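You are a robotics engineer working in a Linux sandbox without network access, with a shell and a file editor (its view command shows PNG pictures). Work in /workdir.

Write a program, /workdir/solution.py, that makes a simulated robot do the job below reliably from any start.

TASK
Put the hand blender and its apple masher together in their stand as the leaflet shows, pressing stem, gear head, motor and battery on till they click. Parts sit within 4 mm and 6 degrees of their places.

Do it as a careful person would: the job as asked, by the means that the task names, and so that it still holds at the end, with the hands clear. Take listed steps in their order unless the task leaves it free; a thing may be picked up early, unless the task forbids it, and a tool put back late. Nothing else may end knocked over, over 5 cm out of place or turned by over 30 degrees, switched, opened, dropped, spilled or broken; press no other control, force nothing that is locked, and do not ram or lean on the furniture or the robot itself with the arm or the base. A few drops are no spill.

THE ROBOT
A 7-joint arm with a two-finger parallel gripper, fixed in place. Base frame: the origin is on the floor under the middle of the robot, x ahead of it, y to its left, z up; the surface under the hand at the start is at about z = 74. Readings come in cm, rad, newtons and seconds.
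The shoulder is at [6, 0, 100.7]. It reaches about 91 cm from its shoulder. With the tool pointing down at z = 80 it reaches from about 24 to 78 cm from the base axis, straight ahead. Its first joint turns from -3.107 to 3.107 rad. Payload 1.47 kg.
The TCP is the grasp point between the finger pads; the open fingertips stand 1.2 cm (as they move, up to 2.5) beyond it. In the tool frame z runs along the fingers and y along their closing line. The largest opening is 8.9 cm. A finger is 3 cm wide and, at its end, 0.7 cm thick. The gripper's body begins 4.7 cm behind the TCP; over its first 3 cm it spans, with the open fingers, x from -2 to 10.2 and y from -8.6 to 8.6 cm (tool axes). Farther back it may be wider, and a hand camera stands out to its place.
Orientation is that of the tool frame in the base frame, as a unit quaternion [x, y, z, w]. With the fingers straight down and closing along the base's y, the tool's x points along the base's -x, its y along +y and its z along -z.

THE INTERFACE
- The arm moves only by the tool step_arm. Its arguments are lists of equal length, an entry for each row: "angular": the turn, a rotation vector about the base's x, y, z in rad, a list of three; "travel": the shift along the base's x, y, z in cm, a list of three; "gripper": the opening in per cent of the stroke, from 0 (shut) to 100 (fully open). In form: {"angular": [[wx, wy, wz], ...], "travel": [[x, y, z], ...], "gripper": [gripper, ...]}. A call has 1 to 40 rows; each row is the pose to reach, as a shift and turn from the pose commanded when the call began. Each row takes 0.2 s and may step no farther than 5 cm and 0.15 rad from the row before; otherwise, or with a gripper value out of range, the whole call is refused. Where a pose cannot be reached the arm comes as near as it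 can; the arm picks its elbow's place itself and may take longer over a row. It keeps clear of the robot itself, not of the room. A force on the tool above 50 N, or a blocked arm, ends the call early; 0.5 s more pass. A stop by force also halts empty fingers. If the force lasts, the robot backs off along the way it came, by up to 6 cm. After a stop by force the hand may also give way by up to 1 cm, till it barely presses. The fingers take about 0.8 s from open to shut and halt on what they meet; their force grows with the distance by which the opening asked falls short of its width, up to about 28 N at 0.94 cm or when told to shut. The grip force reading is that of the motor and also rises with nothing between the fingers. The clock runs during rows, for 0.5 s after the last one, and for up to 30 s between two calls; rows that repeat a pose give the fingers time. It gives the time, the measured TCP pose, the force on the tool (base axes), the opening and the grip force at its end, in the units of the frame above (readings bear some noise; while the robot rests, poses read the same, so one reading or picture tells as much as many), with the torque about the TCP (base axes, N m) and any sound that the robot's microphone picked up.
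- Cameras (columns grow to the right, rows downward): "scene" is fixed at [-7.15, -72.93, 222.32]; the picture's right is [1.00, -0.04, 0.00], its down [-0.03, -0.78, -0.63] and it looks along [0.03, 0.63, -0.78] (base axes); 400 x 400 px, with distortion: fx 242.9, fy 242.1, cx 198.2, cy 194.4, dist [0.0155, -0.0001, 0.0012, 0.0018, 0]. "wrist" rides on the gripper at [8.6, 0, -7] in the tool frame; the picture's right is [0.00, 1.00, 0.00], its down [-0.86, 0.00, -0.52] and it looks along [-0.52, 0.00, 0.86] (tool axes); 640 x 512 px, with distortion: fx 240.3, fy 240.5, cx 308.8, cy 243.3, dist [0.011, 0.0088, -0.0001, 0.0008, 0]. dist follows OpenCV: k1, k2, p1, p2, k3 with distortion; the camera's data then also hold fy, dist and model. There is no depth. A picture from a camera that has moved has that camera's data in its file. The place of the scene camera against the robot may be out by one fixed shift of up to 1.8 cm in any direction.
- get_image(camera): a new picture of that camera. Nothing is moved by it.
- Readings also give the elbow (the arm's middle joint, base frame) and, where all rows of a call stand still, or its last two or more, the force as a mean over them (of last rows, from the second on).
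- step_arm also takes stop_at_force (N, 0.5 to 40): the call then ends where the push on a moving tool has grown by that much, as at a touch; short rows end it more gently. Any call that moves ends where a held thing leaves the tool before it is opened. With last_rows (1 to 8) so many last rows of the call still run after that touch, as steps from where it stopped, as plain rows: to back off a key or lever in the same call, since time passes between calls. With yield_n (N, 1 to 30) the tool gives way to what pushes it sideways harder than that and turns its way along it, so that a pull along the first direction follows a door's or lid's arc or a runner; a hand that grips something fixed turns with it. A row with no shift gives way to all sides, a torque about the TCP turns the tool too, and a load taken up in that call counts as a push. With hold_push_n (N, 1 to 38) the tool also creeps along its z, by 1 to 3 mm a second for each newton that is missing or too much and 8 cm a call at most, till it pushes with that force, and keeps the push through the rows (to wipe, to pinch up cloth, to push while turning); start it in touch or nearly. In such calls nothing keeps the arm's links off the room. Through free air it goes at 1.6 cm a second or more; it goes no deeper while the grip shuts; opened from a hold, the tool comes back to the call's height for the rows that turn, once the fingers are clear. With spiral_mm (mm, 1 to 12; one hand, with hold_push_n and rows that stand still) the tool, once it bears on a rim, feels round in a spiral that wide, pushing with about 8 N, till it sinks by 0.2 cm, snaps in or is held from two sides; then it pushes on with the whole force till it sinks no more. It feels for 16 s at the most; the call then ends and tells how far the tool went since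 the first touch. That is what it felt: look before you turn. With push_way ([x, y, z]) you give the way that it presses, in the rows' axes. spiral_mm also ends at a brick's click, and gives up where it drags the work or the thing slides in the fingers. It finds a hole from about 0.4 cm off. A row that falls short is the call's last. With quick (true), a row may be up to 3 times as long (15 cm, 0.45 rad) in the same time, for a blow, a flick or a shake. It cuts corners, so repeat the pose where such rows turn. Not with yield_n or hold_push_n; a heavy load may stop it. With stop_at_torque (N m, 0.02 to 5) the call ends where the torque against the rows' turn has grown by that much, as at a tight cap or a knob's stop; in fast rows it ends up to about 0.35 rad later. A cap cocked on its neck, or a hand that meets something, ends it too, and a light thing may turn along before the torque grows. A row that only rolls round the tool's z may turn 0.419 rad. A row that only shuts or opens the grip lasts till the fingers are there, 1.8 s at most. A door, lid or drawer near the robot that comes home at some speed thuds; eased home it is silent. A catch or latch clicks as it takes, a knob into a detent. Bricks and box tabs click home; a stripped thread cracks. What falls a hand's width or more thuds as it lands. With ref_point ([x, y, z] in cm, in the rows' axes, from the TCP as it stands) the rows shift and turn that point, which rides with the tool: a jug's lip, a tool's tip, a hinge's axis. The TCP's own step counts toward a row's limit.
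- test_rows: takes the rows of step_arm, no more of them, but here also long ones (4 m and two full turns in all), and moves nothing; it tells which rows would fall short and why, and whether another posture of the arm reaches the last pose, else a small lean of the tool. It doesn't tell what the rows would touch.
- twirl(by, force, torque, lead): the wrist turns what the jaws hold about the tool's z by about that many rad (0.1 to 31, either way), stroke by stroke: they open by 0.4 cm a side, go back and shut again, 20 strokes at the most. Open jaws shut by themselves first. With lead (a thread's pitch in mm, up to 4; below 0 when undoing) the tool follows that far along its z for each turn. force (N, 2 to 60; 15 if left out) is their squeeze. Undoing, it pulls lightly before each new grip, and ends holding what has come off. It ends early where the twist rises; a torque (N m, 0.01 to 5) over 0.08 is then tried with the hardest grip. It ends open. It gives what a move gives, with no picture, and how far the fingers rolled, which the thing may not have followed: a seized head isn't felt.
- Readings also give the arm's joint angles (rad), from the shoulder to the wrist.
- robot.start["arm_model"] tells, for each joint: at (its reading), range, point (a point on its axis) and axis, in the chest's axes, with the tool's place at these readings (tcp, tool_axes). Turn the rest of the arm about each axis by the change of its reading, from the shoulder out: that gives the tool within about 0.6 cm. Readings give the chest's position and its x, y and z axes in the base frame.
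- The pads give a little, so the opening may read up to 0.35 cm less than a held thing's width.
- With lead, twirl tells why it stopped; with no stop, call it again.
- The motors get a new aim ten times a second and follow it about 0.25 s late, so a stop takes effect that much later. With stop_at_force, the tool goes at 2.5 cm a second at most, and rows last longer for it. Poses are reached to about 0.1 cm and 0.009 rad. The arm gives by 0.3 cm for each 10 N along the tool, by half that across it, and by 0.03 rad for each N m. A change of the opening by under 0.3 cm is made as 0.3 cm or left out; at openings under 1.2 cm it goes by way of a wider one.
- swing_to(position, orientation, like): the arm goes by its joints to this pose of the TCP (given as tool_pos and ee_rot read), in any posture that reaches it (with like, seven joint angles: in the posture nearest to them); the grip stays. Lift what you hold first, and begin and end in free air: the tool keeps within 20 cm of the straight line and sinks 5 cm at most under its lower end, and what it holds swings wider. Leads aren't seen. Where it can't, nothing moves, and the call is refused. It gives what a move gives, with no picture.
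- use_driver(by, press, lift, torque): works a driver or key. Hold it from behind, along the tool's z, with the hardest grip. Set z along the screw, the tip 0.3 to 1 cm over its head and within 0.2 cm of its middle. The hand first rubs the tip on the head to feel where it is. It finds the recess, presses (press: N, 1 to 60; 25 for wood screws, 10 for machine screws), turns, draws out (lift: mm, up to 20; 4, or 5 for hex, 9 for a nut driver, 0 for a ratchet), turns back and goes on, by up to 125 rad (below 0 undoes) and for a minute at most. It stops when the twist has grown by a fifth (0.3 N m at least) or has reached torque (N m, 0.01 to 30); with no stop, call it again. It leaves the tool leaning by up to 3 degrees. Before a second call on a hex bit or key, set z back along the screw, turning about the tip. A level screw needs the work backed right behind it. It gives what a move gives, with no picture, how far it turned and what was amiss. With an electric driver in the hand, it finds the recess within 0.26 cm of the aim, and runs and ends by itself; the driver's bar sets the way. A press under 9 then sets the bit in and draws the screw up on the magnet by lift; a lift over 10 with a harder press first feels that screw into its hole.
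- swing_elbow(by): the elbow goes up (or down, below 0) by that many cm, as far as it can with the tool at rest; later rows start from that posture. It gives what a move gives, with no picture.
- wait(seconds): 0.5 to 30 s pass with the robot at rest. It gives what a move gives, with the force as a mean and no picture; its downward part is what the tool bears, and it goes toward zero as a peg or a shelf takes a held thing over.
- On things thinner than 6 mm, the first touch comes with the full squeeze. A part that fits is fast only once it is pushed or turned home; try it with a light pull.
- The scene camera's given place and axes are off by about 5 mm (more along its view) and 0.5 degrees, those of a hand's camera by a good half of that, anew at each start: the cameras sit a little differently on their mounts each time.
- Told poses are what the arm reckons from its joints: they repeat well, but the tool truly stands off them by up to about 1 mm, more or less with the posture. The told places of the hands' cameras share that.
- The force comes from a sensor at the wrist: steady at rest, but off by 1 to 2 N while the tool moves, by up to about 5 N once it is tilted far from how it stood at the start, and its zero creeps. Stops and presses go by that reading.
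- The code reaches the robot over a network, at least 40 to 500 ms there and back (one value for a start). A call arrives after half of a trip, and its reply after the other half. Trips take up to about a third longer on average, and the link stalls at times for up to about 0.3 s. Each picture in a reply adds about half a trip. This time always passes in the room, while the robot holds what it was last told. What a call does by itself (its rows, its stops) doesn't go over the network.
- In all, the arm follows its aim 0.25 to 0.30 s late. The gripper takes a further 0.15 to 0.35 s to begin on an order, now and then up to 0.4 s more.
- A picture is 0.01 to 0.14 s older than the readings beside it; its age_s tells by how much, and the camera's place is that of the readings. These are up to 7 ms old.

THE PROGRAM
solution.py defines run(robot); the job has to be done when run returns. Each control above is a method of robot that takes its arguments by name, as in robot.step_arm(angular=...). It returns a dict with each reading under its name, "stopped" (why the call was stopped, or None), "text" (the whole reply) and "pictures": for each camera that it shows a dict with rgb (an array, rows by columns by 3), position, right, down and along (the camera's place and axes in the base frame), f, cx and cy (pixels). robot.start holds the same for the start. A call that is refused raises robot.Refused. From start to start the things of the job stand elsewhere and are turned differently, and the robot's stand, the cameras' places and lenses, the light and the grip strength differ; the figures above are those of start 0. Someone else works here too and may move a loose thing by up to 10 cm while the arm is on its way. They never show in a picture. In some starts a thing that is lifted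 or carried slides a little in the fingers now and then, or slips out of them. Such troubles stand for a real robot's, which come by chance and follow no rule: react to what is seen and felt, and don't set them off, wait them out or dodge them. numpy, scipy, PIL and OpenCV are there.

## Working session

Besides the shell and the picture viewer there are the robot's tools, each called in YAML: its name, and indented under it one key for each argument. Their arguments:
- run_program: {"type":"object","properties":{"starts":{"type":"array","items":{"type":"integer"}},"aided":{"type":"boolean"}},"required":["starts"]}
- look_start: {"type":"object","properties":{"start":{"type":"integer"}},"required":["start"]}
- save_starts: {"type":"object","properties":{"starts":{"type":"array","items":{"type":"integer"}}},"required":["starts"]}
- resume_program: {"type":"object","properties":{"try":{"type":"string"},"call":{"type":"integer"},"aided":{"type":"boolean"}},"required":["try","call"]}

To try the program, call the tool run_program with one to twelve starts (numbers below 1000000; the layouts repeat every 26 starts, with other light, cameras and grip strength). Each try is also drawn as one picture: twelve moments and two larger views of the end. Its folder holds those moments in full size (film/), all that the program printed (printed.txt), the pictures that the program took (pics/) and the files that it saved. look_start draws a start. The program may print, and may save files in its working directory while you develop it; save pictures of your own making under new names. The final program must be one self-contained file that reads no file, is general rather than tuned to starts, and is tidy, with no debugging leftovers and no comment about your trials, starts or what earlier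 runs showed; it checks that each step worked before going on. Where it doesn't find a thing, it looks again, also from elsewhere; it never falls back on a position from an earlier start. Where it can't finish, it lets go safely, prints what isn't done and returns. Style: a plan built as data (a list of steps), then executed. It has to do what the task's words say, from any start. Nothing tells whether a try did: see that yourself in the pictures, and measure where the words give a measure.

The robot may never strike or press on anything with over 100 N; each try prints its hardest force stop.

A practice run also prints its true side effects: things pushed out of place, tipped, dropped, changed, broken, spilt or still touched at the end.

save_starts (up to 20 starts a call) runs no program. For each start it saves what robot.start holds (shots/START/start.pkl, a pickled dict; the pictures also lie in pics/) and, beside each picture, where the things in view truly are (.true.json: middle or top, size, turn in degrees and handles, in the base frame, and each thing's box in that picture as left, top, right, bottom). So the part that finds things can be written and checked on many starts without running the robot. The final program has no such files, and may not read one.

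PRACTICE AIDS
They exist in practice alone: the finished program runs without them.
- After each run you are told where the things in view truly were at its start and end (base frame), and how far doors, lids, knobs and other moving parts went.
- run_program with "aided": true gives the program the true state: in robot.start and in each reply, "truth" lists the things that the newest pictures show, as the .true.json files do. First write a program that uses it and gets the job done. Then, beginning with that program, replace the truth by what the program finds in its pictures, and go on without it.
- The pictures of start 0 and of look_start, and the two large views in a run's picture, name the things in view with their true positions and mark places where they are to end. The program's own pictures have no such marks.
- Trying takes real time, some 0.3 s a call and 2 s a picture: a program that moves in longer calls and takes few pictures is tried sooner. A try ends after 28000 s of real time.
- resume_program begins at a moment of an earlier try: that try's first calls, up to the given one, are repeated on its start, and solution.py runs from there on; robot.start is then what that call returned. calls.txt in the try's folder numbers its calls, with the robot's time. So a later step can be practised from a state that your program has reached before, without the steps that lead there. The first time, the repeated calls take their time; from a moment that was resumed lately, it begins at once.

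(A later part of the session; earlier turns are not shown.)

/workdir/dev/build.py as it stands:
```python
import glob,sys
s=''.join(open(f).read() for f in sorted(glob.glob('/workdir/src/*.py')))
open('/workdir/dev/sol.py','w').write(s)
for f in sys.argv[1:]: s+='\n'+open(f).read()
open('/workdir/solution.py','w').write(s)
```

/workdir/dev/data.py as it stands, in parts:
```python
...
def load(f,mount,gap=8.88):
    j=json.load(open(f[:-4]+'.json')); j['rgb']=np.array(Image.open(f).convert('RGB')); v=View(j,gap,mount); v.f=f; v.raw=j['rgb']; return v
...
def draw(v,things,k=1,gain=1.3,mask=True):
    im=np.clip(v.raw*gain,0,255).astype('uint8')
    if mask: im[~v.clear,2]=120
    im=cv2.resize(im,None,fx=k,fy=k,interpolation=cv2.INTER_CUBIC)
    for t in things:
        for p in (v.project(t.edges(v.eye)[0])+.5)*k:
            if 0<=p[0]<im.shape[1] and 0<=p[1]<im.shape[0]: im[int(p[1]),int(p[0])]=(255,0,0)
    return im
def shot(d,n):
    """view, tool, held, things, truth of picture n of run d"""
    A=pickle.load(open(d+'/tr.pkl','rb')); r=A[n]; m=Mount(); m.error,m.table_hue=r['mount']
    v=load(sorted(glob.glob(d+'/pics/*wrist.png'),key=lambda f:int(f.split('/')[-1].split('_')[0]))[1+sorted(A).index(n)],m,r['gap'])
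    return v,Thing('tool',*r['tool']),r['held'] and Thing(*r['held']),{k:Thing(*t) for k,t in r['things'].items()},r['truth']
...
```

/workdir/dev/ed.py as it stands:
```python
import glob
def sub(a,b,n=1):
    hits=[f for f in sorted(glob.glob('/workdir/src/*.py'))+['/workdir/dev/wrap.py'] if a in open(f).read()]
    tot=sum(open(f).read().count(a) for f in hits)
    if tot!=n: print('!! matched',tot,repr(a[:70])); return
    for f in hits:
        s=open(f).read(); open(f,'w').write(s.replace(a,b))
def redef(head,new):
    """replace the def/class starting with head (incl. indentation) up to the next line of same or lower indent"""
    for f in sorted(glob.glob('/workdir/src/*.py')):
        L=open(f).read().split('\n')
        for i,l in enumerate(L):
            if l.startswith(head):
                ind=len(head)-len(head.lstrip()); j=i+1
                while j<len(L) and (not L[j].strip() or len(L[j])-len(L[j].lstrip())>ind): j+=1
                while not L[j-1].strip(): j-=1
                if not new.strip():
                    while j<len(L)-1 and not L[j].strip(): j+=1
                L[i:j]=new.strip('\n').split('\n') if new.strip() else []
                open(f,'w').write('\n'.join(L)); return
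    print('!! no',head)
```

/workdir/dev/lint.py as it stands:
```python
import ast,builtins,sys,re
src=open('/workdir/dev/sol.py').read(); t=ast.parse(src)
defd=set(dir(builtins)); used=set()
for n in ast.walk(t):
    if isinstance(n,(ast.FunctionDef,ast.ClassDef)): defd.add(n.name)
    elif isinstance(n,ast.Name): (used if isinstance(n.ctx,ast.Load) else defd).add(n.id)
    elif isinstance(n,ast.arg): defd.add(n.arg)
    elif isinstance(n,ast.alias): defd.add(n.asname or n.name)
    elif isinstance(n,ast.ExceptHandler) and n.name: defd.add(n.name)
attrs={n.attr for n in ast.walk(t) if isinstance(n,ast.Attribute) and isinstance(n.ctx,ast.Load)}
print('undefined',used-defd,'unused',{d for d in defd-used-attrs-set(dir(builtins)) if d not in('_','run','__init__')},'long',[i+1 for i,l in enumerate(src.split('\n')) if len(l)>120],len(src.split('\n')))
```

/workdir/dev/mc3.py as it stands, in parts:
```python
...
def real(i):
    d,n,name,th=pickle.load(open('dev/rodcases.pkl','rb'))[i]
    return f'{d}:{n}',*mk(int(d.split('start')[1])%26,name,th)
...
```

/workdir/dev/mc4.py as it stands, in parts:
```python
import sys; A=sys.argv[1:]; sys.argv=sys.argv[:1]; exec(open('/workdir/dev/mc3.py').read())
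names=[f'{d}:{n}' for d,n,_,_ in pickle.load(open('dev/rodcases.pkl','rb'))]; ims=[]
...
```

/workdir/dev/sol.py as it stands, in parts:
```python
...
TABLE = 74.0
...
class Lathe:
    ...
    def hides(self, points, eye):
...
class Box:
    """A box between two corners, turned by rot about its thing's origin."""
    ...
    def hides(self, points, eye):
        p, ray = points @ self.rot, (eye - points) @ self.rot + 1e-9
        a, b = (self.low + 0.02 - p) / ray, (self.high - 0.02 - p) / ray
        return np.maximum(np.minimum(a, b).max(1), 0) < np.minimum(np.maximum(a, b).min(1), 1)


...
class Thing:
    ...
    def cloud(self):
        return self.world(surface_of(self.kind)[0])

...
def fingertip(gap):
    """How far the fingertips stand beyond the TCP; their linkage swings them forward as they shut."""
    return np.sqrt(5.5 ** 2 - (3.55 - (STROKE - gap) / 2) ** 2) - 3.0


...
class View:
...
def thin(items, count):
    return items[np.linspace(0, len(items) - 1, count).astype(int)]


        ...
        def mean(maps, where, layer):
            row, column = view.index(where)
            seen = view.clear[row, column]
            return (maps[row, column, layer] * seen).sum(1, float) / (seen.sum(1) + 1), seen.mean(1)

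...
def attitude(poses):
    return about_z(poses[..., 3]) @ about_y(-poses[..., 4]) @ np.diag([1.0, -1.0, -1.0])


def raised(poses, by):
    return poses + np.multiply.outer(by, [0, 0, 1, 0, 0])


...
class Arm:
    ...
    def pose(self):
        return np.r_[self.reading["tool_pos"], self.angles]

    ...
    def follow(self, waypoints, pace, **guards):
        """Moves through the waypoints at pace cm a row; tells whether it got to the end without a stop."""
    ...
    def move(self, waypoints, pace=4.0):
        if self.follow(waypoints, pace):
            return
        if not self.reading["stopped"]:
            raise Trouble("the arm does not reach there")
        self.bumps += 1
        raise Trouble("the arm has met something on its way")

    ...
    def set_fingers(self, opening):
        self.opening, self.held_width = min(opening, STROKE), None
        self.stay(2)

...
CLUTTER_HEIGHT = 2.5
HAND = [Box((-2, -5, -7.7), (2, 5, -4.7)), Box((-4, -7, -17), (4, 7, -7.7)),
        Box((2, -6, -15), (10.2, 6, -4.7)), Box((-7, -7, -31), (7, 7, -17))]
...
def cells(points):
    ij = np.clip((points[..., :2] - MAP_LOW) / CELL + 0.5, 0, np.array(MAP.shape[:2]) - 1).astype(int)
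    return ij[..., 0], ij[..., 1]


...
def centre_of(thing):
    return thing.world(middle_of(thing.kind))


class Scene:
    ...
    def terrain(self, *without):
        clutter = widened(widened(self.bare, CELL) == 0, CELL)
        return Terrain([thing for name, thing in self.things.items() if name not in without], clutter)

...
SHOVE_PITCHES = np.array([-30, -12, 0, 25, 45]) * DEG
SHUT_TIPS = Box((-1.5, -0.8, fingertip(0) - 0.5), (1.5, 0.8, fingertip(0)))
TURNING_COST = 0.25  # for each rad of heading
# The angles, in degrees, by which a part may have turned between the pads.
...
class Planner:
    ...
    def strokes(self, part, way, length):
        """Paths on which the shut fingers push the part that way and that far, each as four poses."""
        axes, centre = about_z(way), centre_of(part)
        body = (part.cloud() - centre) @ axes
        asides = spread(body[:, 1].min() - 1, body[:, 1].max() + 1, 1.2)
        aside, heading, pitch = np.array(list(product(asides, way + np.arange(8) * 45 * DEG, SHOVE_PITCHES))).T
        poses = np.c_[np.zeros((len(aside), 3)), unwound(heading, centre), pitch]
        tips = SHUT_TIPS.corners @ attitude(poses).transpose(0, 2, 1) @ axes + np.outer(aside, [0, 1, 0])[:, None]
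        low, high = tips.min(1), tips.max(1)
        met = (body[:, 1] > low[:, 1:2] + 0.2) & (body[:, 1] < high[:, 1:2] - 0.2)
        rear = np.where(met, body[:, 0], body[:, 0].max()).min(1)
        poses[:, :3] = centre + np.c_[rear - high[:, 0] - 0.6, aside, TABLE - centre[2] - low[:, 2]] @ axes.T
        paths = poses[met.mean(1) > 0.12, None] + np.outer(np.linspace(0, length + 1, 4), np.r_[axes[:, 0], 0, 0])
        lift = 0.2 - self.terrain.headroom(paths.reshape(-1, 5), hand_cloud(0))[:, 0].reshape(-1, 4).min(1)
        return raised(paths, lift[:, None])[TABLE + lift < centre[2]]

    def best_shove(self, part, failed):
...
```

```bash
cd /workdir && sed -n 1,40p src/a_shapes.py; sed -n 245,266p src/a_shapes.py; cat dev/wrap.py; cat dev/reach.py; diff -r dev/snap/src028 src | head -120
```

```text
"""Assembles the hand blender and its apple masher in their stand, as the leaflet shows.

Things are found by matching their shapes to pictures of the wrist camera. PLAN lists the
leaflet's steps; each is a pick, a guarded insertion and a check by touch, sound and sight.
Lengths are in cm, angles in rad, forces in N.
"""
from collections import Counter
from contextlib import suppress
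from copy import copy
from dataclasses import dataclass, field, replace
from functools import cached_property, lru_cache, partial
from itertools import pairwise, product, repeat
from operator import itemgetter

import cv2
import numpy as np
from scipy.ndimage import distance_transform_edt, maximum_filter1d
from scipy.spatial.transform import Rotation

TABLE = 74.0
UP = np.array([0.0, 0.0, 1.0])
DEG = np.pi / 180


def turn(vector):
    return Rotation.from_rotvec(vector).as_matrix()


def turn_of(matrix):
    return Rotation.from_matrix(matrix).as_rotvec()


def about_z(angle):
    return turn(np.multiply.outer(angle, UP))


def about_y(angle):
    return turn(np.multiply.outer(angle, [0.0, 1.0, 0.0]))


        """Points and tangents of the edges that the thing turns toward eye."""
        points, tangents = map(np.vstack, zip(*(solid.edges(self.local(eye)) for solid in SHAPES[self.kind])))
        points = self.world(points)
        seen = ~self.hides(points, eye)
        return points[seen], tangents[seen] @ self.rot.T


STROKE = 8.9


def fingertip(gap):
    """How far the fingertips stand beyond the TCP; their linkage swings them forward as they shut."""
    return np.sqrt(5.5 ** 2 - (3.55 - (STROKE - gap) / 2) ** 2) - 3.0


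@lru_cache(None)
def finger_boxes(gap):
    tip, y = fingertip(gap), gap / 2
    sections = [(1.5, 0.9, tip - 1.5, tip), (1.5, 1.5, tip - 4, tip - 1.5), (1.9, 4.1, -7.7, tip - 4)]
    return [Box((-half, side * y, back), (half, side * (y + thick), front))
            for side in (-1, 1) for half, thick, back, front in sections]
# ---- dev logging wrapper (never part of the final file)
import time as _time, traceback as _tb, pickle as _pk
np.set_printoptions(precision=2, suppress=True, linewidth=200)
_NM={'blender stand':'stand','mashing cage':'cage','mashing paddle':'paddle','drive rod':'rod','blending foot':'foot','masher stem':'stem','gear head':'gear head','motor unit':'motor','battery pack':'battery','rod holder':'holder'}
class _D: truth=[]; n=0; clock=0; f=None; job=None; tr={}; depth=0; hook=None
def _log(*a):
    _D.f.write(f'{_D.n:3d} {_D.clock:6.1f} '+' '*_D.depth+' '.join(str(x) for x in a)+'\n'); _D.f.flush()
class _Robot:
    def __init__(s,r): s._r=r; s.start=r.start; s.Refused=r.Refused
    def __getattr__(s,k):
        def call(**kw):
            o=(_D.hook and _D.hook(s._r,k,kw)) or getattr(s._r,k)(**kw); _D.n+=1; _D.clock=o.get('clock',_D.clock)
            if k=='get_image':
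                _D.truth=o.get('truth',[]); j=_D.job
                _D.tr[_D.n]=dict(truth=_D.truth,gap=j.arm.gap,tool=(j.arm.tool.pos,j.arm.tool.rot),mount=(j.mount.error,j.mount.table_hue),held=j.held and (j.in_hand.kind,j.in_hand.pos,j.in_hand.rot),things={n:(t.kind,t.pos,t.rot) for n,t in j.scene.things.items()})
            g={a:b for a,b in kw.items() if a in('stop_at_force','hold_push_n','spiral_mm')}
            ex={a:b for a,b in o.items() if a in('heard','the tool went since the first touch') or 'reach' in a}
            if g or ex or o.get('stopped') or k=='swing_to': _log('.',k[:5],g,o.get('tool_pos'),'F',o.get('force'),'gap',o.get('finger_gap'),(o.get('stopped') or '')[11:60],ex or '')
            o.pop('truth',None)
            return o
        return call
def _err(t):
    c=[x for x in _D.truth if _NM.get(x['name'])==t.kind]
    if not c: return ''
    def base(x):
        if x['tilt']>12: return np.array(x['centre'])-t.rot@middle_of(t.kind)
        return np.r_[np.array(x['centre'][:2])-(t.kind=='paddle')*.79*np.array([np.cos(x['yaw']*DEG),np.sin(x['yaw']*DEG)])-(t.rot@middle_of(t.kind))[:2]*(t.kind not in('stand','paddle')),x['foot_top_z'][0]]
    x=min(c,key=lambda x:np.linalg.norm(base(x)-t.pos))
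    return f"err {t.pos-base(x)} tilt {t.tilt/DEG:.1f}/{x['tilt']}"+(f" yaw {azimuth(t.rot[:,0])/DEG:.0f}/{x['yaw']}" if t.kind in('motor','paddle','stand') else '')
def _wrap(cls,name,after=None,before=None):
    f=getattr(cls,name)
    def g(*a,**k):
        if before: _log(name,before(*a,**k))
        t=_time.process_time(); _D.depth+=1
        try: o=f(*a,**k)
        except Trouble as e:
            if before: _log('!!',e)
            raise
        finally: _D.depth-=1
        if after:
            m=after(o,*a,**k)
            if m: _log(name,m,f'[{_time.process_time()-t:.1f}s]' if _time.process_time()-t>.5 else '')
        return o
    setattr(cls,name,g)
_rev=Scene.review
def _review(s,*a,**k):
    _D.quiet=True
    try: _rev(s,*a,**k)
    finally: _D.quiet=False
Scene.review=_review; _D.quiet=False
_wrap(Scene,'refit',lambda o,s,n,t,v: None if _D.mute or _D.quiet and o[0]>LIKELY else f'{n} v{len(v)} q {o[0]:.2f} {o[1].pos} d {o[1].pos-t.pos} {_err(o[1])}')
_cf=Scene.confirm
def _confirm(s,n,v,*a):
    was=s.things[n]; _D.mute=True
    try: o=_cf(s,n,v,*a)
    finally: _D.mute=False
    t=s.things[n]; _log('refit',f'{n} v{len(v)} q {quality(t,v,s.others(n)):.2f} {t.pos} d {t.pos-was.pos} {_err(t)}','' if o else 'UNSURE'); return o
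Scene.confirm=_confirm; _D.mute=False
_wrap(Scene,'find',lambda o,s,n,v,*a,**k: f'{n} v{len(v)} '+(f'q {quality(s.things[n],v,s.others(n)):.2f} {s.things[n].pos} ax {s.things[n].rot[:,2]} {_err(s.things[n])}' if o else 'NOT FOUND'))
def _ch(o,j,view):
    V=[view.relative_to(j.arm.tool)]; t=replace(j.in_hand)
    for reach in (3, 3, 3, 2, 2, 2): fit([t],V,doubt=(0.02, 0.02, 0.04, 2e-3, 0.004, 0.02), reaches=[reach], pivot=np.zeros(3))
    ang=lambda t: np.arctan2(t.rot[0,2],-t.rot[2,2])/DEG
    return f"{'SLID' if o else ''} q {quality(j.in_hand,V):.2f} {j.in_hand.pos} {ang(j.in_hand):.1f} | fit q {quality(t,V):.2f} d {t.pos-j.in_hand.pos} {ang(t):.1f} | {_err(j.arm.tool.absolute(j.in_hand))}"
_wrap(Job,'check_hold',_ch)
_wrap(Job,'choose_grasp',lambda o,j,n,st: n+' NONE' if not o else f'{o.pose/[1,1,1,DEG,DEG]} h {o.grip.height} o {o.opening:.1f} seat {o.for_seat} q {np.array(j.arm.reading["joint angles"])}')
_wrap(Job,'line_up',lambda o,j,st: f'{j.arm.pose/[1,1,1,DEG,DEG]} rel {o:.1f} q {np.array(j.arm.reading["joint angles"])}')
_wrap(Job,'look_for_button',lambda o,j: f'{o} {_err(j.scene.things["motor"])}')
_wrap(Job,'survey',lambda o,j: f'{j.mount.error*[1,1,1,100,100,100]}')
_wrap(Arm,'set_fingers',lambda o,a,g: f'{g:.1f} -> {a.gap} F {a.reading["force"]}' if g==0 else None)
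_wrap(Job,'insert',before=lambda j,st: st.part.upper()); _wrap(Job,'pick',before=lambda j,n,g: n.upper()); _wrap(Job,'shove',before=lambda j,n: n)
_wrap(Planner,'best_shove',lambda o,*a: 'none' if o is None else f'{o[0]/[1,1,1,DEG,DEG]} by {(o[-1]-o[0])[:2]}')
_wrap(Job,'seek',before=lambda j,n,g=0: n); _wrap(Job,'set_down',before=lambda j: j.held)
_init=Job.__init__
def _i(s,r): _init(s,r); _D.job=s
Job.__init__=_i
_run=run
def run(robot):
    _D.f=open('log.txt','w')
    try: _run(_Robot(robot))
    except Exception: _log(_tb.format_exc()); print(_tb.format_exc()[-600:])
    _pk.dump(_D.tr,open('tr.pkl','wb')); _log('END cpu',_time.process_time()); print('calls',_D.n,'t',_D.clock)
__name__='x'; exec(open('/workdir/dev/mc.py').read())
def fresh(s):
    r=R(); r.start=pickle.load(open(f'shots/{s}/start.pkl','rb')); job=Job(r); sc=job.scene
    sc.things={k:Thing(*t) for k,t in L[s][0].items()}; sc.bare=L[s][1].copy(); sc.carriers={n:'holder' for n in RODS}
    job.look_for_button=lambda: True
    arm=job.arm; arm.reading=dict(arm.reading); job.worst=[]
    def move(w,pace=4):
        w=np.array(w); q,ok=arm.postures(w); job.worst.append(np.where(ok,q[:,3],0).min())
        arm.reading['tool_pos']=list(w[-1,:3]); arm.angles=w[-1,3:]; arm.reading['ee_rot']=Rotation.from_matrix(attitude(w[-1])).as_quat(); arm.reading['finger_gap']=arm.held_width or arm.opening
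    arm.move=move; job.picture=lambda: None
    return job
j=fresh(4); print(j.arm.postures(np.array([[71.99,20.87,95.97,0,0],[71.64,20.75,97.46,0,0]]))[0][:,3])
for s in range(26):
    job=fresh(s); sc=job.scene; arm=job.arm; out=[]
    for step in PLAN:
        g=job.choose_grasp(step.part,step); job.worst=[]
        if not g or not g.for_seat: out.append('  --  ')
        else:
            p=sc.things[step.part]; arm.opening=g.opening
            job.view_from_above(centre_of(p), raised(g.pose, max(CRUISE - g.pose[2], 6)))
            job.travel(raised(g.pose, max(top_of(p)[2] + 3.5 - g.pose[2], 3))); arm.move([g.pose])
            job.held,job.grip,job.in_hand=step.part,g.grip,clamped(arm.tool.relative(p)); arm.held_width=g.grip.width; arm.opening=0; sc.remove(step.part)
            seat=job.seat_of(step); P=Planner(arm,sc.terrain())
            c,h,rel=P.seating(job.in_hand,job.grip,arm.pose,seat,step if 'step' in P.seating.__code__.co_varnames else step.slack)
            pose=holding_poses(job.in_hand,seat.pos,[h])[0]
            for dz in (0,.7):
                job.view_from_above(seat.pos,raised(pose,step.depth+2+dz)); job.travel(raised(pose,step.depth+.8+dz))
            arm.move([pose]); top=top_of(arm.tool.absolute(job.in_hand)); job.held=arm.held_width=None; arm.opening=g.grip.gap(1)
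            arm.move([raised(arm.pose, max(top[2] + 6 - arm.pose[2], 4))])
            out.append(f'{g.pose[4]/DEG:2.0f}:{min(job.worst):.1f}'+(f'!{np.argmin(job.worst)}' if min(job.worst)<.6 else '  '))
        sc.carriers.pop(step.part,None); sc.things[step.part]=Thing(kind_of(step.part),job.seat_of(step).pos); job.done.append(step.part); sc.carriers[step.part]='stand'
    print(f'{s:2d}',*out)
diff -r dev/snap/src028/c_search.py src/c_search.py
35a36
>     grounds = colour_codes(["table", "slate"] if kind == "rod" else ["table"])  # a rod has room to lie on the stand
54c55,56
<             score *= mean(view.edginess, where, direction)[0] * (0.3 + 0.7 * mean(view.likeness, pixels(around), 0)[0])
---
>             ground = sum(mean(view.likeness, pixels(around), code)[0] for code in grounds)
>             score *= mean(view.edginess, where, direction)[0] * (0.3 + 0.7 * ground.clip(0, 1))
120c122
<     likely = np.argsort(-np.concatenate(colouring))[:5000]
---
>     likely = np.argsort(-np.concatenate(colouring))[:max(5000, len(pos) // 8)]
diff -r dev/snap/src028/e_scene.py src/e_scene.py
29,30c29,40
<     best = max(twins, key=lambda twin: (edge_hits(twin, views, others) - 0.3).sum())
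<     return stood_up(best) if best.tilt < 3 * DEG else best
---
>     return max(twins, key=lambda twin: (edge_hits(twin, views, others) - 0.3).sum())
> 
> 
> def come_to_rest(part, views, others):
>     """The part standing plumb or lying flat on the table, unless the views show otherwise."""
>     if not part.lies:
>         return stood_up(part) if part.tilt < 3 * DEG else part
>     rot = tipped(part.rot, about_z(azimuth(part.rot[:, 2])) @ about_y(FALLEN[part.kind][0] * DEG) @ UP)
>     x, y, _ = centre_of(part) - rot @ middle_of(part.kind)
>     flat = Thing(part.kind, np.array([x, y, TABLE - (surface_of(part.kind)[0] @ rot[2]).min()]), rot)
>     fit([flat], views, others, reaches=(4, 3, 3, 2, 2, 2))
>     return flat if quality(flat, views, others) > 0.92 * quality(part, views, others) else part
125,126c135,138
<         if found:
<             self.put(name, right_way_round(found[0], views, others) if fallen and kind in FALLEN else found[0])
---
>         if found and fallen and kind in FALLEN:
>             self.put(name, come_to_rest(right_way_round(found[0], views, others), views, others))
>         elif found:
>             self.put(name, found[0])
diff -r dev/snap/src028/f_grasps.py src/f_grasps.py
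23c23
<     "rod": [Grip(7.85, 1.36, 1.0), Grip(4.5, 0.66, 0.4, 20, False), Grip(1.5, 0.66, 0.4, 25, False)],
---
>     "rod": [Grip(7.85, 1.36, 1.0), *(Grip(height, 0.66, 0.4, 26 - height, False) for height in (5, 3, 1.6, 0.7))],
74a75,78
> def grips_of(part):
>     return [grip for grip in GRIPS[part.kind] if part.lies or not grip.fin]
> 
> 
80c84,85
<         headings, offsets = headings_at(part.pos, azimuth(part.rot[:, 2]))[::12], [0, -1.1, 1.1]
---
>         corner = 1.5 - min(grip.width / 10, 0.4)
>         headings, offsets = headings_at(part.pos, azimuth(part.rot[:, 2]))[::12], [0, -corner, corner]
178,179c183,184
<         for grip in GRIPS[part.kind]:
<             if (for_seat and not grip.firm) or (grip.fin and not part.lies):
---
>         for grip in grips_of(part):
>             if for_seat and not grip.firm:
215c220
<         for way, length in product(azimuth(part.rot[:, 2]) + np.arange(12) * 30 * DEG, (3, 6, 10)):
---
>         for way, length in product(azimuth(part.rot[:, 2]) + np.arange(12) * 30 * DEG, (2, 3, 4.5, 6, 10)):
221,223c226,229
<                          + 3 * np.abs((paths[:, 0, :3] - centre_of(part)) @ across) + shunning(paths[:, 0], failed)
<                          + min(self.awkwardness(replace(part, pos=part.pos + length * ahead)) + 0.4 * length, 30))
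<                 options += [(cost, path) for cost, path in zip(costs, paths) if np.isfinite(cost)]
---
>                          + 3 * np.abs((paths[:, 0, :3] - centre_of(part)) @ across) + shunning(paths[:, 0], failed))
>                 if np.isfinite(costs).any():
>                     after = self.awkwardness(replace(part, pos=part.pos + length * ahead))
>                     options.append((costs.min() + min(after + 0.4 * length, 70 - length), paths[costs.argmin()]))
228,230c234,239
<         grip = GRIPS[part.kind][0]
<         poses, costs = grasp_poses(part, grip)
<         return (costs + self.cost(poses, hand_cloud(grip.width, grip.gap(TIGHT_PLAY)))).min()
---
>         least = np.inf
>         for grip in grips_of(part):
>             poses, costs = grasp_poses(part, grip)
>             if grip.cost < least:
>                 least = min(least, *costs + self.cost(poses, hand_cloud(grip.width, grip.gap(TIGHT_PLAY))))
>         return least
```

```bash
cd /workdir && grep -n "class Box" -A62 src/a_shapes.py; cat dev/mc3.py
```

```text
141:class Box:
142-    """A box between two corners, turned by rot about its thing's origin."""
143-
144-    def __init__(self, low, high, colour="any", rot=np.eye(3)):
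145-        self.low, self.high = np.minimum(low, high), np.maximum(low, high)
146-        self.colour, self.rot = colour, rot
147-        self.corners = np.array(list(product(*zip(self.low, self.high)))) @ rot.T
148-        self.lines = [spread(self.corners[i], self.corners[i | bit], 0.7)
149-                      for bit in (1, 2, 4) for i in range(8) if not i & bit]
150-
151-    def edges(self, eye):
152-        lines = [line for line in self.lines if len(line) > 2]
153-        return (np.vstack([(line[1:] + line[:-1]) / 2 for line in lines]),
154-                np.vstack([unit(np.diff(line, axis=0)) for line in lines]))
155-
156-    def surface(self, step=0.5):
157-        grid = np.stack(np.meshgrid(*map(spread, self.low, self.high, [step] * 3)), -1).reshape(-1, 3)
158-        grid = grid[((grid == self.low) | (grid == self.high)).any(1)]
159-        return grid @ self.rot.T, np.array([self.colour] * len(grid))
160-
161-    def contains(self, points):
162-        p = points @ self.rot
163-        return ((p > self.low) & (p < self.high)).all(-1)
164-
165-    def hides(self, points, eye):
166-        p, ray = points @ self.rot, (eye - points) @ self.rot + 1e-9
167-        a, b = (self.low + 0.02 - p) / ray, (self.high - 0.02 - p) / ray
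168-        return np.maximum(np.minimum(a, b).max(1), 0) < np.minimum(np.maximum(a, b).min(1), 1)
169-
170-
171-BIG_RING, SMALL_RING, PLATE = -5.2, 5.8, 1.4
172-SHAPES = {
173-    "stand": [
174-        Box((-10.9, -5.4, 0), (10.9, 5.4, PLATE), "slate"),
175-        Lathe([(4.65, PLATE, "slate"), (4.65, 2.6, "slate")], [(4.65, 2.6), (4.15, 2.55)], (4.15, PLATE), BIG_RING),
176-        Lathe([(3.65, PLATE, "slate"), (3.65, 3.8, "slate")], [(3.65, 3.8), (3.15, 3.75)], (3.15, PLATE), SMALL_RING)],
177-    "holder": [Box((-5, -2.5, 0), (5, 2.5, 3.2), "wood")],
178-    "leaflet": [Box((0, -21, -0.3), (32.4, 21, 0), "paper", about_y(-55 * DEG))],
179-    "cage": [Lathe([(4, 0, "cream"), (4, 3.6, "cream")], [(4, 0), (4, 3.6), (3.78, 3.6), (0.28, 2)], (3.78, 0.4))],
180-    "paddle": [Lathe([(0.9, 0, "green"), (0.9, 3.4, "green")], [(0.9, 3.4), (0.5, 3.4)])]
181-    + [Box((0.8, -0.14, 0), (3.35, 0.14, 1.35), "green", about_z(k * 120 * DEG)) for k in range(3)],
182-    "stem": [Lathe([(3.65, 0, "cream"), (3.7, 0.6, "cream"), (4, 0.6, "cream"), (4, 0.95, "cream"),
183-                    (1.66, 2.33, "cream"), (1.3, 3.3, "cream"), (1.9, 8.85, "cream"), (1.9, 9.8, "cream"),
184-                    (1.4, 9.8, "cream"), (1.4, 11.3, "cream")],
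185-                   [(4, 0.95), (1.9, 9.8), (1.4, 11.3), (0.42, 11.3)])],
186-    "rod": [Lathe([(0.1, 0, "any"), (0.33, 0.2, "any"), (0.33, 7.27, "black"), (0.68, 7.27, "black"),
187-                   (0.68, 8.5, "black")], [(0.33, 0.2), (0.68, 7.27), (0.68, 8.5)])],
188-    "gear head": [Lathe([(2.17, 0, "green"), (2.17, 4.5, "green"), (2.03, 4.68, "green"), (0.65, 4.68, "black"),
189-                         (0.65, 5.2, "black")], [(2.17, 0), (2.03, 4.68), (0.65, 5.2)])],
190-    "foot": [Lathe([(2.9, 0, "any"), (3, 0.2, "any"), (3, 1.2, "any"), (2.7, 2.4, "steel"), (1.9, 3.3, "steel"),
191-                    (1.05, 4.2, "any"), (1.18, 6.85, "any"), (2.09, 11.45, "any"), (2.09, 12.65, "steel"),
192-                    (1.4, 12.65, "steel"), (1.4, 14.1, "steel")],
193-                   [(3, 0.2), (2.09, 12.65), (1.4, 14.1), (0.42, 14.1)])],
194-    "motor": [Lathe([(2.38, 0, "black"), (2.4, 0.97, "any"), (2.41, 6.62, "black"), (2.41, 10, "any"),
195-                     (2.38, 10.4, "steel"), (2.23, 10.62, "steel"), (1.56, 10.62, "black"), (1.56, 12, "black")],
196-                    [(2.38, 0), (2.4, 0.97), (2.41, 6.62), (2.41, 10), (1.56, 10.62), (1.56, 12)])],
197-    "battery": [Lathe([(2.38, 0, "black"), (2.4, 2, "any"), (2.4, 2.45, "black"), (2.4, 4.1, "black"),
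198-                       (2.22, 4.45, "black"), (1.7, 4.7, "black")],
199-                      [(2.38, 0), (2.4, 2), (2.4, 2.45), (2.22, 4.45)])],
200-}
201-
202-
203-@lru_cache(None)
__name__='x'; exec(open('/workdir/dev/mc.py').read())
from multiprocessing import Pool
def mk(s,name,th=None):
    r=R(); r.start=pickle.load(open(f'shots/{s}/start.pkl','rb')); job=Job(r); sc=job.scene; step=[p for p in PLAN if p.part==name][0]
    sc.things={k:Thing(*t) for k,t in (th or L[s][0]).items()}; sc.bare=L[s][1].copy()
    for p in PLAN[:PLAN.index(step)]:
        if not th: sc.things[p.part]=Thing(kind_of(p.part),job.seat_of(p).pos)
        job.done.append(p.part)
    sc.carriers={**{n:'holder' for n in RODS if n!=name},**{n:'stand' for n in job.done}}
    return job,step
def real(i):
    d,n,name,th=pickle.load(open('dev/rodcases.pkl','rb'))[i]
    return f'{d}:{n}',*mk(int(d.split('start')[1])%26,name,th)
def plate(seed):
    rng=np.random.default_rng(seed); name=rng.choice(list(RODS)); job,step=mk(seed%26,name); sc=job.scene; st=sc.things['stand']; sc.remove(name); ter=sc.terrain()
    while True:
        rot=about_z(rng.uniform(0,7))@about_y(87*DEG); c=st.world([rng.uniform(-4,5),rng.uniform(-4.5,4.5),0])
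        t=Thing('rod',np.r_[(c-rot@middle_of('rod'))[:2],TABLE+PLATE-(surface_of('rod')[0]@rot[2]).min()],rot); l=st.local(t.cloud())
        if (np.hypot(l[:,0]-BIG_RING,l[:,1])>4.65).all() and (np.hypot(l[:,0]-SMALL_RING,l[:,1])>3.65).all(): break
    sc.put(name,t); return f'plate{seed} {name[0]} c {st.local(c)[:2].round(1)} head {st.local(t.world(8*UP))[:2].round(1)}',job,step
def table(seed):
    job,step=case(seed,list(RODS)); return f'table{seed}',job,step
def go(a):
    tag,job,step=globals()[a[0]](a[1]); sc=job.scene; out=tag+f' z {centre_of(sc.things[step.part])[2]:.1f} '
    for k in range(3):
        g=job.choose_grasp(step.part,step)
        if g: return out+f'grasp h {g.grip.height} pitch {g.pose[4]/DEG:.0f} o {g.opening:.1f} seat {g.for_seat}',('direct','shoved')[k>0]+('' if g.for_seat else '+down')
        p=Planner(job.arm,sc.terrain(step.part)).best_shove(sc.things[step.part],[])
        if p is None: return out+'NO SHOVE','FAIL'
        d=(p[-1]-p[0])[:3]; d-=unit(d)*.7; out+=f'shove {d[:2].round(1)} '; t=sc.things[step.part]; t.pos=t.pos+d
        if sc.terrain(step.part).height(centre_of(t))<75 and t.pos[2]>75: return out+'falls','fell'
    return out+'STUCK','FAIL'
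if sys.argv[1:]:
    go.__module__='__main__'; J=[(sys.argv[1],i) for i in range(int(sys.argv[2]))]
    with Pool(2) as p: Rs=p.map(go,J,1)
    print('\n'.join(r for r,k in Rs if k=='FAIL' or sys.argv[3:] and k!='direct')); print(collections.Counter(k for _,k in Rs))
```

```bash
cd /workdir && cat > /tmp/e.py <<'EOF'
exec(open('/workdir/dev/ed.py').read())
sub("Box((-4, -7, -17), (4, 7, -7.7))","Box((-4.8, -7, -17), (4, 7, -7.7))")
sub("""SHUT_TIPS = Box((-1.5, -0.8, fingertip(0) - 0.5), (1.5, 0.8, fingertip(0)))
""","""SHUT_TIPS, SHUT_FINGERS = (Box((-1.5, -0.8, fingertip(0) - length), (1.5, 0.8, fingertip(0))) for length in (0.5, 4))
""")
sub("""        return raised(paths, lift[:, None])[TABLE + lift < centre[2]]
""","""        paths = raised(paths, lift[:, None])[TABLE + lift < centre[2]]
        before, after = ((thin(part.cloud(), 200) - paths[:, i, None, :3]) @ attitude(paths[:, i]) for i in (0, 2))
        swept = SHUT_FINGERS.hides(before.reshape(-1, 3), after.reshape(-1, 3)).reshape(before.shape[:2])
        return paths[swept.mean(1) > 0.05]
""")
EOF
python3 /tmp/e.py && python3 dev/build.py && python3 dev/lint.py && (time python3 dev/mc3.py real 47) 2>&1 | tail -20
```

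```text
undefined set() unused set() long [] 1838
017_start21:154 z 74.5 NO SHOVE
020_start16:300 z 75.6 NO SHOVE
020_start17:275 z 74.5 shove [-0.2 -2.3] NO SHOVE
020_start23:164 z 74.5 NO SHOVE
021_start20:96 z 74.5 NO SHOVE
021_start22:79 z 74.5 shove [1.6 1.6] NO SHOVE
021_start23:79 z 74.5 shove [-4.3  2.2] NO SHOVE
029_start119:158 z 75.9 NO SHOVE
029_start120:217 z 76.0 NO SHOVE
029_start125:79 z 75.8 shove [-2.2  0.7] NO SHOVE
029_start126:224 z 74.5 shove [-0.9  2.1] NO SHOVE
029_start128:94 z 74.5 shove [-1.8 -1.4] NO SHOVE
Counter({'FAIL': 12, 'shoved+down': 10, 'direct+down': 9, 'direct': 7, 'fell': 5, 'shoved': 4})

real	4m3.589s
user	7m15.677s
sys	0m41.460s
```

```bash
cd /workdir && (time python3 dev/reach.py) 2>&1 | tail -32
```

```text
[0.513 0.408]
 0  0:1.9    0:2.0    0:1.5    0:1.9    0:1.9    0:1.4    0:1.8    0:1.5    0:1.5  
 1  0:1.9    0:2.3    0:1.6    0:2.1    0:2.1    0:1.4    0:2.1    0:1.9    0:1.8  
 2  0:1.9    0:2.1    0:1.3    0:2.0    0:2.0    0:1.4    0:1.8    0:1.7    0:1.6  
 3  0:1.6    0:1.7   15:0.8    0:1.6    0:1.5    0:0.9    0:1.2    0:0.8    0:1.0  
 4  0:0.8    0:0.9   15:0.9   15:1.2   40:0.8   15:0.8   15:1.2   15:1.2   15:1.0  
 5 15:1.6    0:2.1    0:1.6    0:1.9    0:1.6    0:1.6    0:2.0    0:1.9    0:1.8  
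 6  0:1.8    0:1.8    0:1.1    0:1.6    0:0.9   15:1.0    0:1.5    0:1.5    0:0.9  
 7  0:1.0    0:1.3    0:1.1    0:1.1    0:1.2    0:1.2    0:1.6    0:0.8    0:1.4  
 8  0:1.3    0:2.0    0:1.4    0:1.8    0:1.6    0:1.5    0:1.8    0:1.6    0:1.5  
 9  0:1.9    0:1.8   30:1.0    0:1.6    0:1.7    0:1.7    0:1.9    0:1.9    0:1.4  
10  0:1.8    0:2.4    0:0.9    0:2.3    0:1.4    0:1.8    0:1.9    0:1.3    0:1.4  
11  0:2.0    0:2.2    0:1.0    0:2.0    0:2.1    0:1.6    0:2.1    0:1.9    0:1.5  
12  0:1.8    0:1.5    0:1.1    0:1.6    0:1.6    0:1.6    0:1.7    0:1.6    0:1.4  
13  0:1.9    0:1.9    0:1.5    0:1.7    0:1.7    0:1.7    0:2.0    0:1.0    0:1.7  
14  0:1.9    0:2.0    0:1.9    0:1.8    0:1.9    0:1.9    0:2.2    0:1.6    0:2.0  
15  0:1.9    0:1.8    0:1.5    0:1.6    0:1.5    0:1.1    0:1.9    0:1.8    0:1.8  
16 15:2.1    0:2.1    0:1.6    0:1.9    0:1.4    0:1.4    0:1.7    0:1.5    0:1.4  
17  0:2.2    0:2.2    0:2.0    0:2.2    0:2.0    0:2.2    0:2.1    0:1.9    0:1.8  
18 15:1.1   15:0.9   15:1.1   15:1.0   15:1.1   15:1.1   15:1.1   15:0.9   15:0.7  
19  0:2.1    0:1.3    0:1.6    0:2.0    0:1.5    0:1.5    0:2.0    0:1.9    0:1.8  
20  0:1.7    0:1.5    0:0.9    0:1.4    0:0.9   15:1.1    0:1.3    0:1.2    0:1.0  
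21  0:2.2    0:2.1    0:1.4    0:2.0    0:1.6    0:1.7    0:1.9    0:1.6    0:1.4  
22  0:0.9    0:1.9    0:2.0    0:2.2    0:2.2    0:1.8    0:1.9    0:1.8    0:1.7  
23  0:1.5    0:0.8   30:0.8    0:1.4    0:1.4    0:1.0    0:1.2    0:1.1    0:1.0  
24  0:1.4    0:1.8    0:1.0    0:1.4   15:1.2    0:1.1    0:1.7    0:1.4    0:1.5  
25  0:2.1    0:2.1    0:1.9    0:2.1    0:1.4   30:1.1    0:1.5    0:1.3    0:1.4  

real	6m54.918s
user	6m43.592s
sys	0m10.449s
```

```bash
cd /workdir && cat > dev/outline.py <<'EOF'
def run(robot):
    arm=Arm(robot); Y=18
    for tag,gap,heading in [('-x',0,np.pi),('y',0,np.pi/2),('y3',3,np.pi/2)]:
        arm.move([np.r_[arm.pose[:2],95,arm.pose[3:]],np.array([38,Y,95,heading,0])]); arm.set_fingers(gap)
        x=41.0; out=[]
        for d in [0.3,0.8,1.5,2.2,3,3.6,4.2,4.8,5.4,6.1,7,8,9,10.5,12,14]:
            z=TABLE-d+fingertip(gap)
            while True:
                arm.move([np.array([x,Y,arm.pose[2],heading,0])],pace=1.5)
                if arm.pose[2]>z+3: arm.move([np.array([x,Y,z+1.5,heading,0])],pace=3)
                if arm.follow([np.array([x,Y,z,heading,0])],0.2,stop_at_force=3.0): break
                x-=1
            arm.follow([np.array([x+5,Y,z,heading,0])],0.13,stop_at_force=3.0)
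            out.append(f'{TABLE+fingertip(gap)-arm.pose[2]:.1f}:{arm.pose[0]:.2f}/{arm.reading["force"][0]:.0f}'); x=arm.pose[0]-1.2
        arm.move([np.array([x,Y,z,heading,0])],pace=1)
        print(tag,arm.gap,*out)
    arm.move([np.r_[arm.pose[:2],95,arm.pose[3:]]])
EOF
python3 dev/build.py dev/outline.py
```

```text
(no output)
```

run_program:
  starts: [18]

```text
start 18: the program ran to its end; ended at 308 s after 167 calls; force stops 1, the hardest at 50 N; side effects: none; picture: runs/033_start18/film.png
truly, at the start (base frame, cm): blender stand middle [73.6, 20.7, 75.9], turned 113.0 degrees; mashing cage middle [62.9, -6.6, 75.8], turned 110.0 degrees; mashing paddle middle [58.7, 16.9, 75.7], turned -67.0 degrees; drive rod middle [52.2, 8.7, 78.7], turned 89.0 degrees; blending foot middle [51.4, 36.0, 81.0], turned -131.0 degrees; drive rod middle [52.0, 2.7, 78.7], turned 89.0 degrees; masher stem middle [77.7, -7.2, 79.6], turned -169.0 degrees; gear head middle [63.0, 40.2, 76.6], turned 90.0 degrees; motor unit middle [52.2, 27.3, 80.0], turned -86.0 degrees; battery pack middle [51.2, -15.7, 76.3], turned -15.0 degrees; rod holder middle [52.1, 5.7, 75.6], turned -91.0 degrees
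truly, at the end (base frame, cm): blender stand middle [73.6, 20.7, 75.9], turned 113.0 degrees; mashing cage middle [62.9, -6.6, 75.8], turned 110.0 degrees; mashing paddle middle [58.7, 16.9, 75.7], turned -67.0 degrees; drive rod middle [52.2, 8.7, 78.7], turned 89.0 degrees; blending foot middle [51.4, 36.0, 81.0], turned -131.0 degrees; drive rod middle [52.0, 2.7, 78.7], turned 89.0 degrees; masher stem middle [77.7, -7.2, 79.6], turned -169.0 degrees; gear head middle [63.0, 40.2, 76.6], turned 90.0 degrees; motor unit middle [52.2, 27.3, 80.0], turned -86.0 degrees; battery pack middle [51.2, -15.7, 76.3], turned -15.0 degrees; rod holder middle [52.1, 5.7, 75.6], turned -91.0 degrees; screw band middle [51.8, 48.9, 75.0], turned 90.0 degrees; screw band middle [60.5, 48.3, 75.0], turned 90.0 degrees
-x 0.0 0.3:42.28/-1 0.9:42.29/-0 1.5:42.28/-0 2.3:42.29/-0 3.0:42.28/0 3.6:42.24/-0 4.2:42.20/-0 4.8:42.21/-0 5.5:42.18/-0 6.1:42.19/-0 7.0:42.29/-1 8.0:41.70/-0 9.0:41.56/-0 10.5:41.31/-1 12.0:38.28/-0 14.0:38.27/-1
y 0.0 0.3:43.14/-1 0.7:43.09/-1 1.6:42.48/-1 2.2:42.47/-1 3.0:42.46/-1 3.7:42.47/-1 4.2:42.28/-1 4.8:41.69/-0 5.3:41.22/-0 6.1:38.82/-0 7.0:38.62/-1 8.0:38.61/-1 9.0:38.61/-1 10.5:38.68/-0 12.1:38.62/-0 14.0:38.79/-1
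y3 3.0 0.3:41.84/-2 0.8:41.48/-1 1.5:40.88/-1 2.2:40.87/-1 3.0:40.88/-1 3.6:40.88/-1 4.2:40.67/-0 4.8:40.16/-1 5.4:39.51/-1 6.0:38.60/-2 6.9:37.31/-1 8.0:37.19/-1 9.0:37.19/-0 10.6:37.55/-2 12.1:38.37/-1 14.0:38.77/-1
```

```bash
cd /workdir && grep -n "finger_boxes" -B6 -A10 src/b_vision.py; cat dev/data.py | head -50; ls runs/028_start114/pics | head -30
```

```text
86-    def past_hand(self, gap):
87-        """A mask of the pixels that the robot's own hand leaves free."""
88-        mask = np.zeros(self.rgb.shape[:2], np.uint8)
89-        mask[1:int(0.81 * len(mask)), 1:-1] = 1
90-        axes = CAMERA_AXES @ turn(self.mount.error[3:])
91-        eye = CAMERA + CAMERA_AXES @ self.mount.error[:3]
92:        for box in finger_boxes(gap):
93-            outline = self.lens((np.vstack(box.lines) - eye) @ axes)
94-            cv2.fillConvexPoly(mask, cv2.convexHull(outline.astype(np.int32)), 0)
95-        return cv2.erode(mask, np.ones((9, 9), np.uint8)) > 0
96-
97-    def index(self, pixels):
98-        """Rows and columns of pixels; those outside the picture land on its masked border."""
99-        ij = np.clip(pixels + 0.5, 0, np.array(self.clear.shape[::-1]) - 1).astype(int)
100-        return ij[..., 1], ij[..., 0]
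101-
102-    @cached_property
import sys,glob,json,time,pickle
exec(''.join(open(f).read() for f in sorted(glob.glob('/workdir/src/*.py'))))
from PIL import Image
np.set_printoptions(precision=3,suppress=True,linewidth=180)
NM={'blender stand':'stand','mashing cage':'cage','mashing paddle':'paddle','drive rod':'rod','blending foot':'foot','masher stem':'stem','gear head':'gear head','motor unit':'motor','battery pack':'battery','rod holder':'holder','leaflet':'leaflet'}
def load(f,mount,gap=8.88):
    j=json.load(open(f[:-4]+'.json')); j['rgb']=np.array(Image.open(f).convert('RGB')); v=View(j,gap,mount); v.f=f; v.raw=j['rgb']; return v
def tr_things(T):
    out=[]
    for t in T:
        if t['name'] not in NM: continue
        k=NM[t['name']]; R=about_z(t['yaw']*DEG); p=np.array([*t['centre'][:2],t['foot_top_z'][0]])
        if k=='paddle': p=p-R@[.79,0,0]
        if k=='leaflet': R=about_z((t['yaw']+90)*DEG); p=p-R@[9.65,0,-.2]
        if any(o.kind==k and np.linalg.norm(o.pos-p)<1 for o in out): continue
        out.append(Thing(k,p,R))
    return out
def dataset(d):
    m=Mount(); V=[load(f,m) for f in sorted(glob.glob(d+'/pics/*wrist.png'))[1:]]
    return V,tr_things(json.load(open(d+'/truth.json')))
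def draw(v,things,k=1,gain=1.3,mask=True):
    im=np.clip(v.raw*gain,0,255).astype('uint8')
    if mask: im[~v.clear,2]=120
    im=cv2.resize(im,None,fx=k,fy=k,interpolation=cv2.INTER_CUBIC)
    for t in things:
        for p in (v.project(t.edges(v.eye)[0])+.5)*k:
            if 0<=p[0]<im.shape[1] and 0<=p[1]<im.shape[0]: im[int(p[1]),int(p[0])]=(255,0,0)
    return im
def shot(d,n):
    """view, tool, held, things, truth of picture n of run d"""
    A=pickle.load(open(d+'/tr.pkl','rb')); r=A[n]; m=Mount(); m.error,m.table_hue=r['mount']
    v=load(sorted(glob.glob(d+'/pics/*wrist.png'),key=lambda f:int(f.split('/')[-1].split('_')[0]))[1+sorted(A).index(n)],m,r['gap'])
    return v,Thing('tool',*r['tool']),r['held'] and Thing(*r['held']),{k:Thing(*t) for k,t in r['things'].items()},r['truth']
def crop(v,things,k=3,size=(130,170),centre=None,gain=1.6):
    c=(v.project(centre if centre is not None else centre_of(things[0]))).astype(int)
    im=np.pad(draw(v,things,k,gain),((200*k,200*k),(200*k,200*k),(0,0))); c=c+200
    return im[(c[1]-size[1]//2)*k:(c[1]+size[1]//2)*k,(c[0]-size[0]//2)*k:(c[0]+size[0]//2)*k]
000_scene.json
000_scene.png
000_wrist.json
000_wrist.png
005_wrist.json
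005_wrist.png
007_wrist.json
007_wrist.png
010_wrist.json
010_wrist.png
012_wrist.json
012_wrist.png
015_wrist.json
015_wrist.png
017_wrist.json
017_wrist.png
020_wrist.json
020_wrist.png
023_wrist.json
023_wrist.png
026_wrist.json
026_wrist.png
029_wrist.json
029_wrist.png
031_wrist.json
031_wrist.png
037_wrist.json
037_wrist.png
039_wrist.json
039_wrist.png
```

```bash
cd /workdir && cat > /tmp/e.py <<'EOF'
exec(open('/workdir/dev/ed.py').read())
sub("HAND = [Box((-2, -5, -7.7), (2, 5, -4.7)), Box((-4.8, -7, -17), (4, 7, -7.7)),","HAND = [Box((-2.3, -5, -8.3), (2, 5, -4.7)), Box((-5.5, -6.5, -17), (5.5, 6.5, -8.3)),")
sub("""    sections = [(1.5, 0.9, tip - 1.5, tip), (1.5, 1.5, tip - 4, tip - 1.5), (1.9, 4.1, -7.7, tip - 4)]
""","""    sections = [(1.5, 0.8, tip - 1, tip), (1.5, 1.45, tip - 4.2, tip - 1), (1.6, 2.7, tip - 5.5, tip - 4.2),
                (1.9, 5.3 - 0.12 * gap, -8, tip - 5.5)]
""")
EOF
python3 /tmp/e.py && cat > /tmp/v.py <<'EOF'
exec(open('/workdir/dev/data.py').read())
d='runs/028_start114'; A=pickle.load(open(d+'/tr.pkl','rb')); ims=[]
for g in (8.9,6.2,4.2,1.3):
    n=min(A,key=lambda n:abs(A[n]['gap']-g)); v=shot(d,n)[0]; ims.append(draw(v,[],1,2.2)[150:])
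Image.fromarray(np.vstack([np.hstack(ims[:2]),np.hstack(ims[2:])])).save('/tmp/mask.png')
EOF
python3 /tmp/v.py
```

```text
(no output)
```

View /tmp/mask.png

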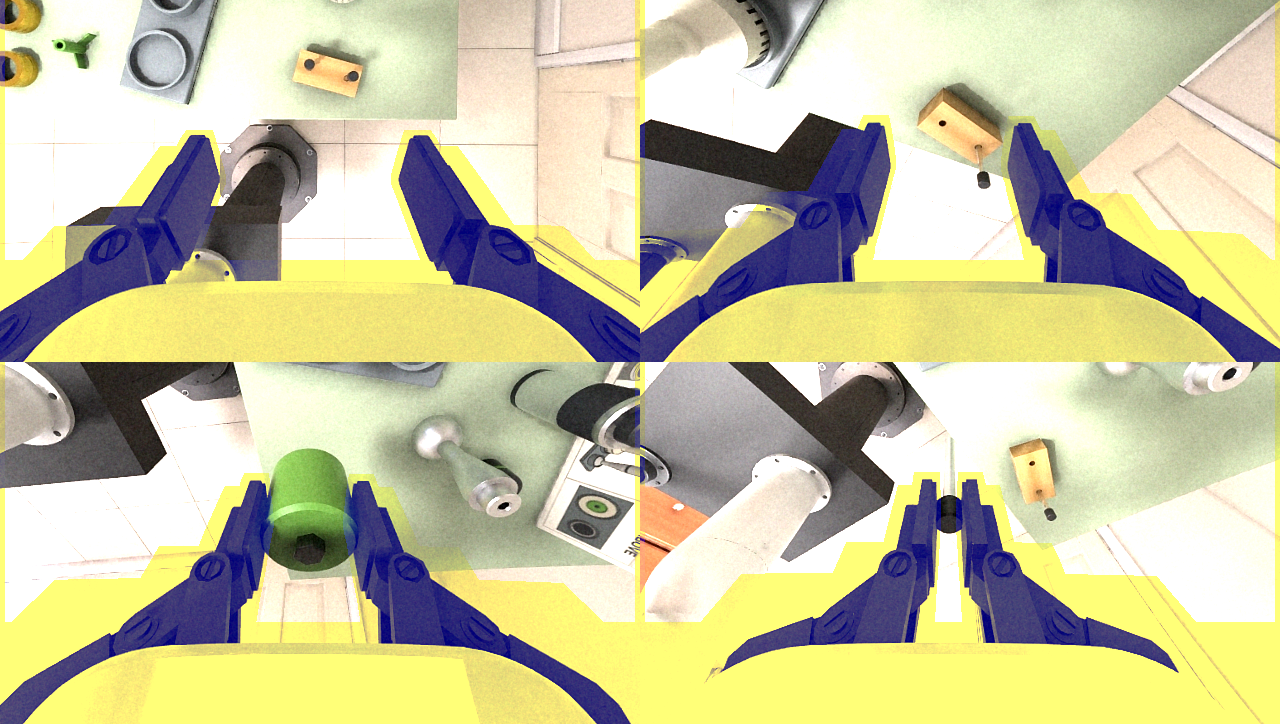

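```bash
cd /workdir && python3 dev/build.py && python3 dev/lint.py && (python3 dev/reach.py > /tmp/reach.txt 2>&1 &) ; (time python3 dev/mc3.py real 47) 2>&1 | tail -20
```

```text
undefined set() unused set() long [] 1839
017_start21:154 z 74.5 shove [-0.1  6.3] shove [ 1.7 -2.8] NO SHOVE
020_start16:300 z 75.6 NO SHOVE
020_start17:275 z 74.5 NO SHOVE
020_start23:164 z 74.5 NO SHOVE
021_start20:96 z 74.5 NO SHOVE
021_start22:79 z 74.5 shove [1.6 1.6] NO SHOVE
029_start119:158 z 75.9 NO SHOVE
029_start120:217 z 76.0 NO SHOVE
029_start126:171 z 74.5 shove [-1.9  1.3] NO SHOVE
029_start126:224 z 74.5 shove [-0.9  2.1] NO SHOVE
029_start128:94 z 74.5 shove [-1.8 -1.4] NO SHOVE
Counter({'FAIL': 11, 'direct': 9, 'direct+down': 9, 'fell': 7, 'shoved+down': 7, 'shoved': 4})

real	6m54.610s
user	7m53.116s
sys	1m0.830s
```

```bash
while pgrep -f dev/reach.py >/dev/null; do sleep 5; [ $(wc -l < /tmp/reach.txt) -ge 27 ] && break; done; grep -E -- '--|!|30:|40:' /tmp/reach.txt; wc -l /tmp/reach.txt
```

```text
 4  0:0.8    0:0.9   15:0.9   15:1.1   30:1.2   15:0.9   15:1.2   15:1.2   15:1.1  
 9  0:1.9    0:1.8   15:0.6!3  0:1.6    0:1.7    0:1.7    0:1.9    0:1.9    0:1.4  
23  0:1.5    0:0.8   30:0.8    0:1.4    0:1.4    0:1.0    0:1.2    0:1.1    0:1.0  
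25  0:2.1    0:2.1    0:1.9    0:2.1    0:1.4   30:1.1    0:1.5    0:1.3    0:1.4  
27 /tmp/reach.txt
```

```bash
cd /workdir && cat > /tmp/v.py <<'EOF'
import sys; sys.argv=sys.argv[:1]
exec(open('/workdir/dev/mc3.py').read())
from PIL import Image
C=pickle.load(open('dev/rodcases.pkl','rb'))
want='017_start21:154 020_start16:300 020_start17:275 020_start23:164 021_start20:96 021_start22:79 029_start119:158 029_start120:217 029_start126:171 029_start128:94'.split()
ims=[]
for i,c in enumerate(C):
    if f'{c[0]}:{c[1]}' not in want: continue
    tag,job,step=real(i); sc=job.scene; rod=sc.things[step.part]; ter=sc.terrain(step.part)
    h=ter.layers[...,0]-TABLE; im=cv2.applyColorMap(np.uint8(np.clip(np.sqrt(h/20),0,1)*255),cv2.COLORMAP_VIRIDIS)[...,::-1].copy()
    im[ter.clutter&(h<.1)]=(120,120,120); im[cells(rod.cloud())]=(255,0,0)
    ci,cj=cells(centre_of(rod)); im=np.pad(im,((60,60),(60,60),(0,0)))[ci:ci+120,cj:cj+120][::-1,::-1]
    im=cv2.resize(im,None,fx=2,fy=2,interpolation=cv2.INTER_NEAREST); cv2.putText(im,tag,(2,12),0,.45,(255,255,255)); ims.append(im)
Image.fromarray(np.vstack([np.hstack(ims[:5]),np.hstack(ims[5:10])])).save('/tmp/cases.png')
EOF
python3 /tmp/v.py
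```

```text
(no output)
```

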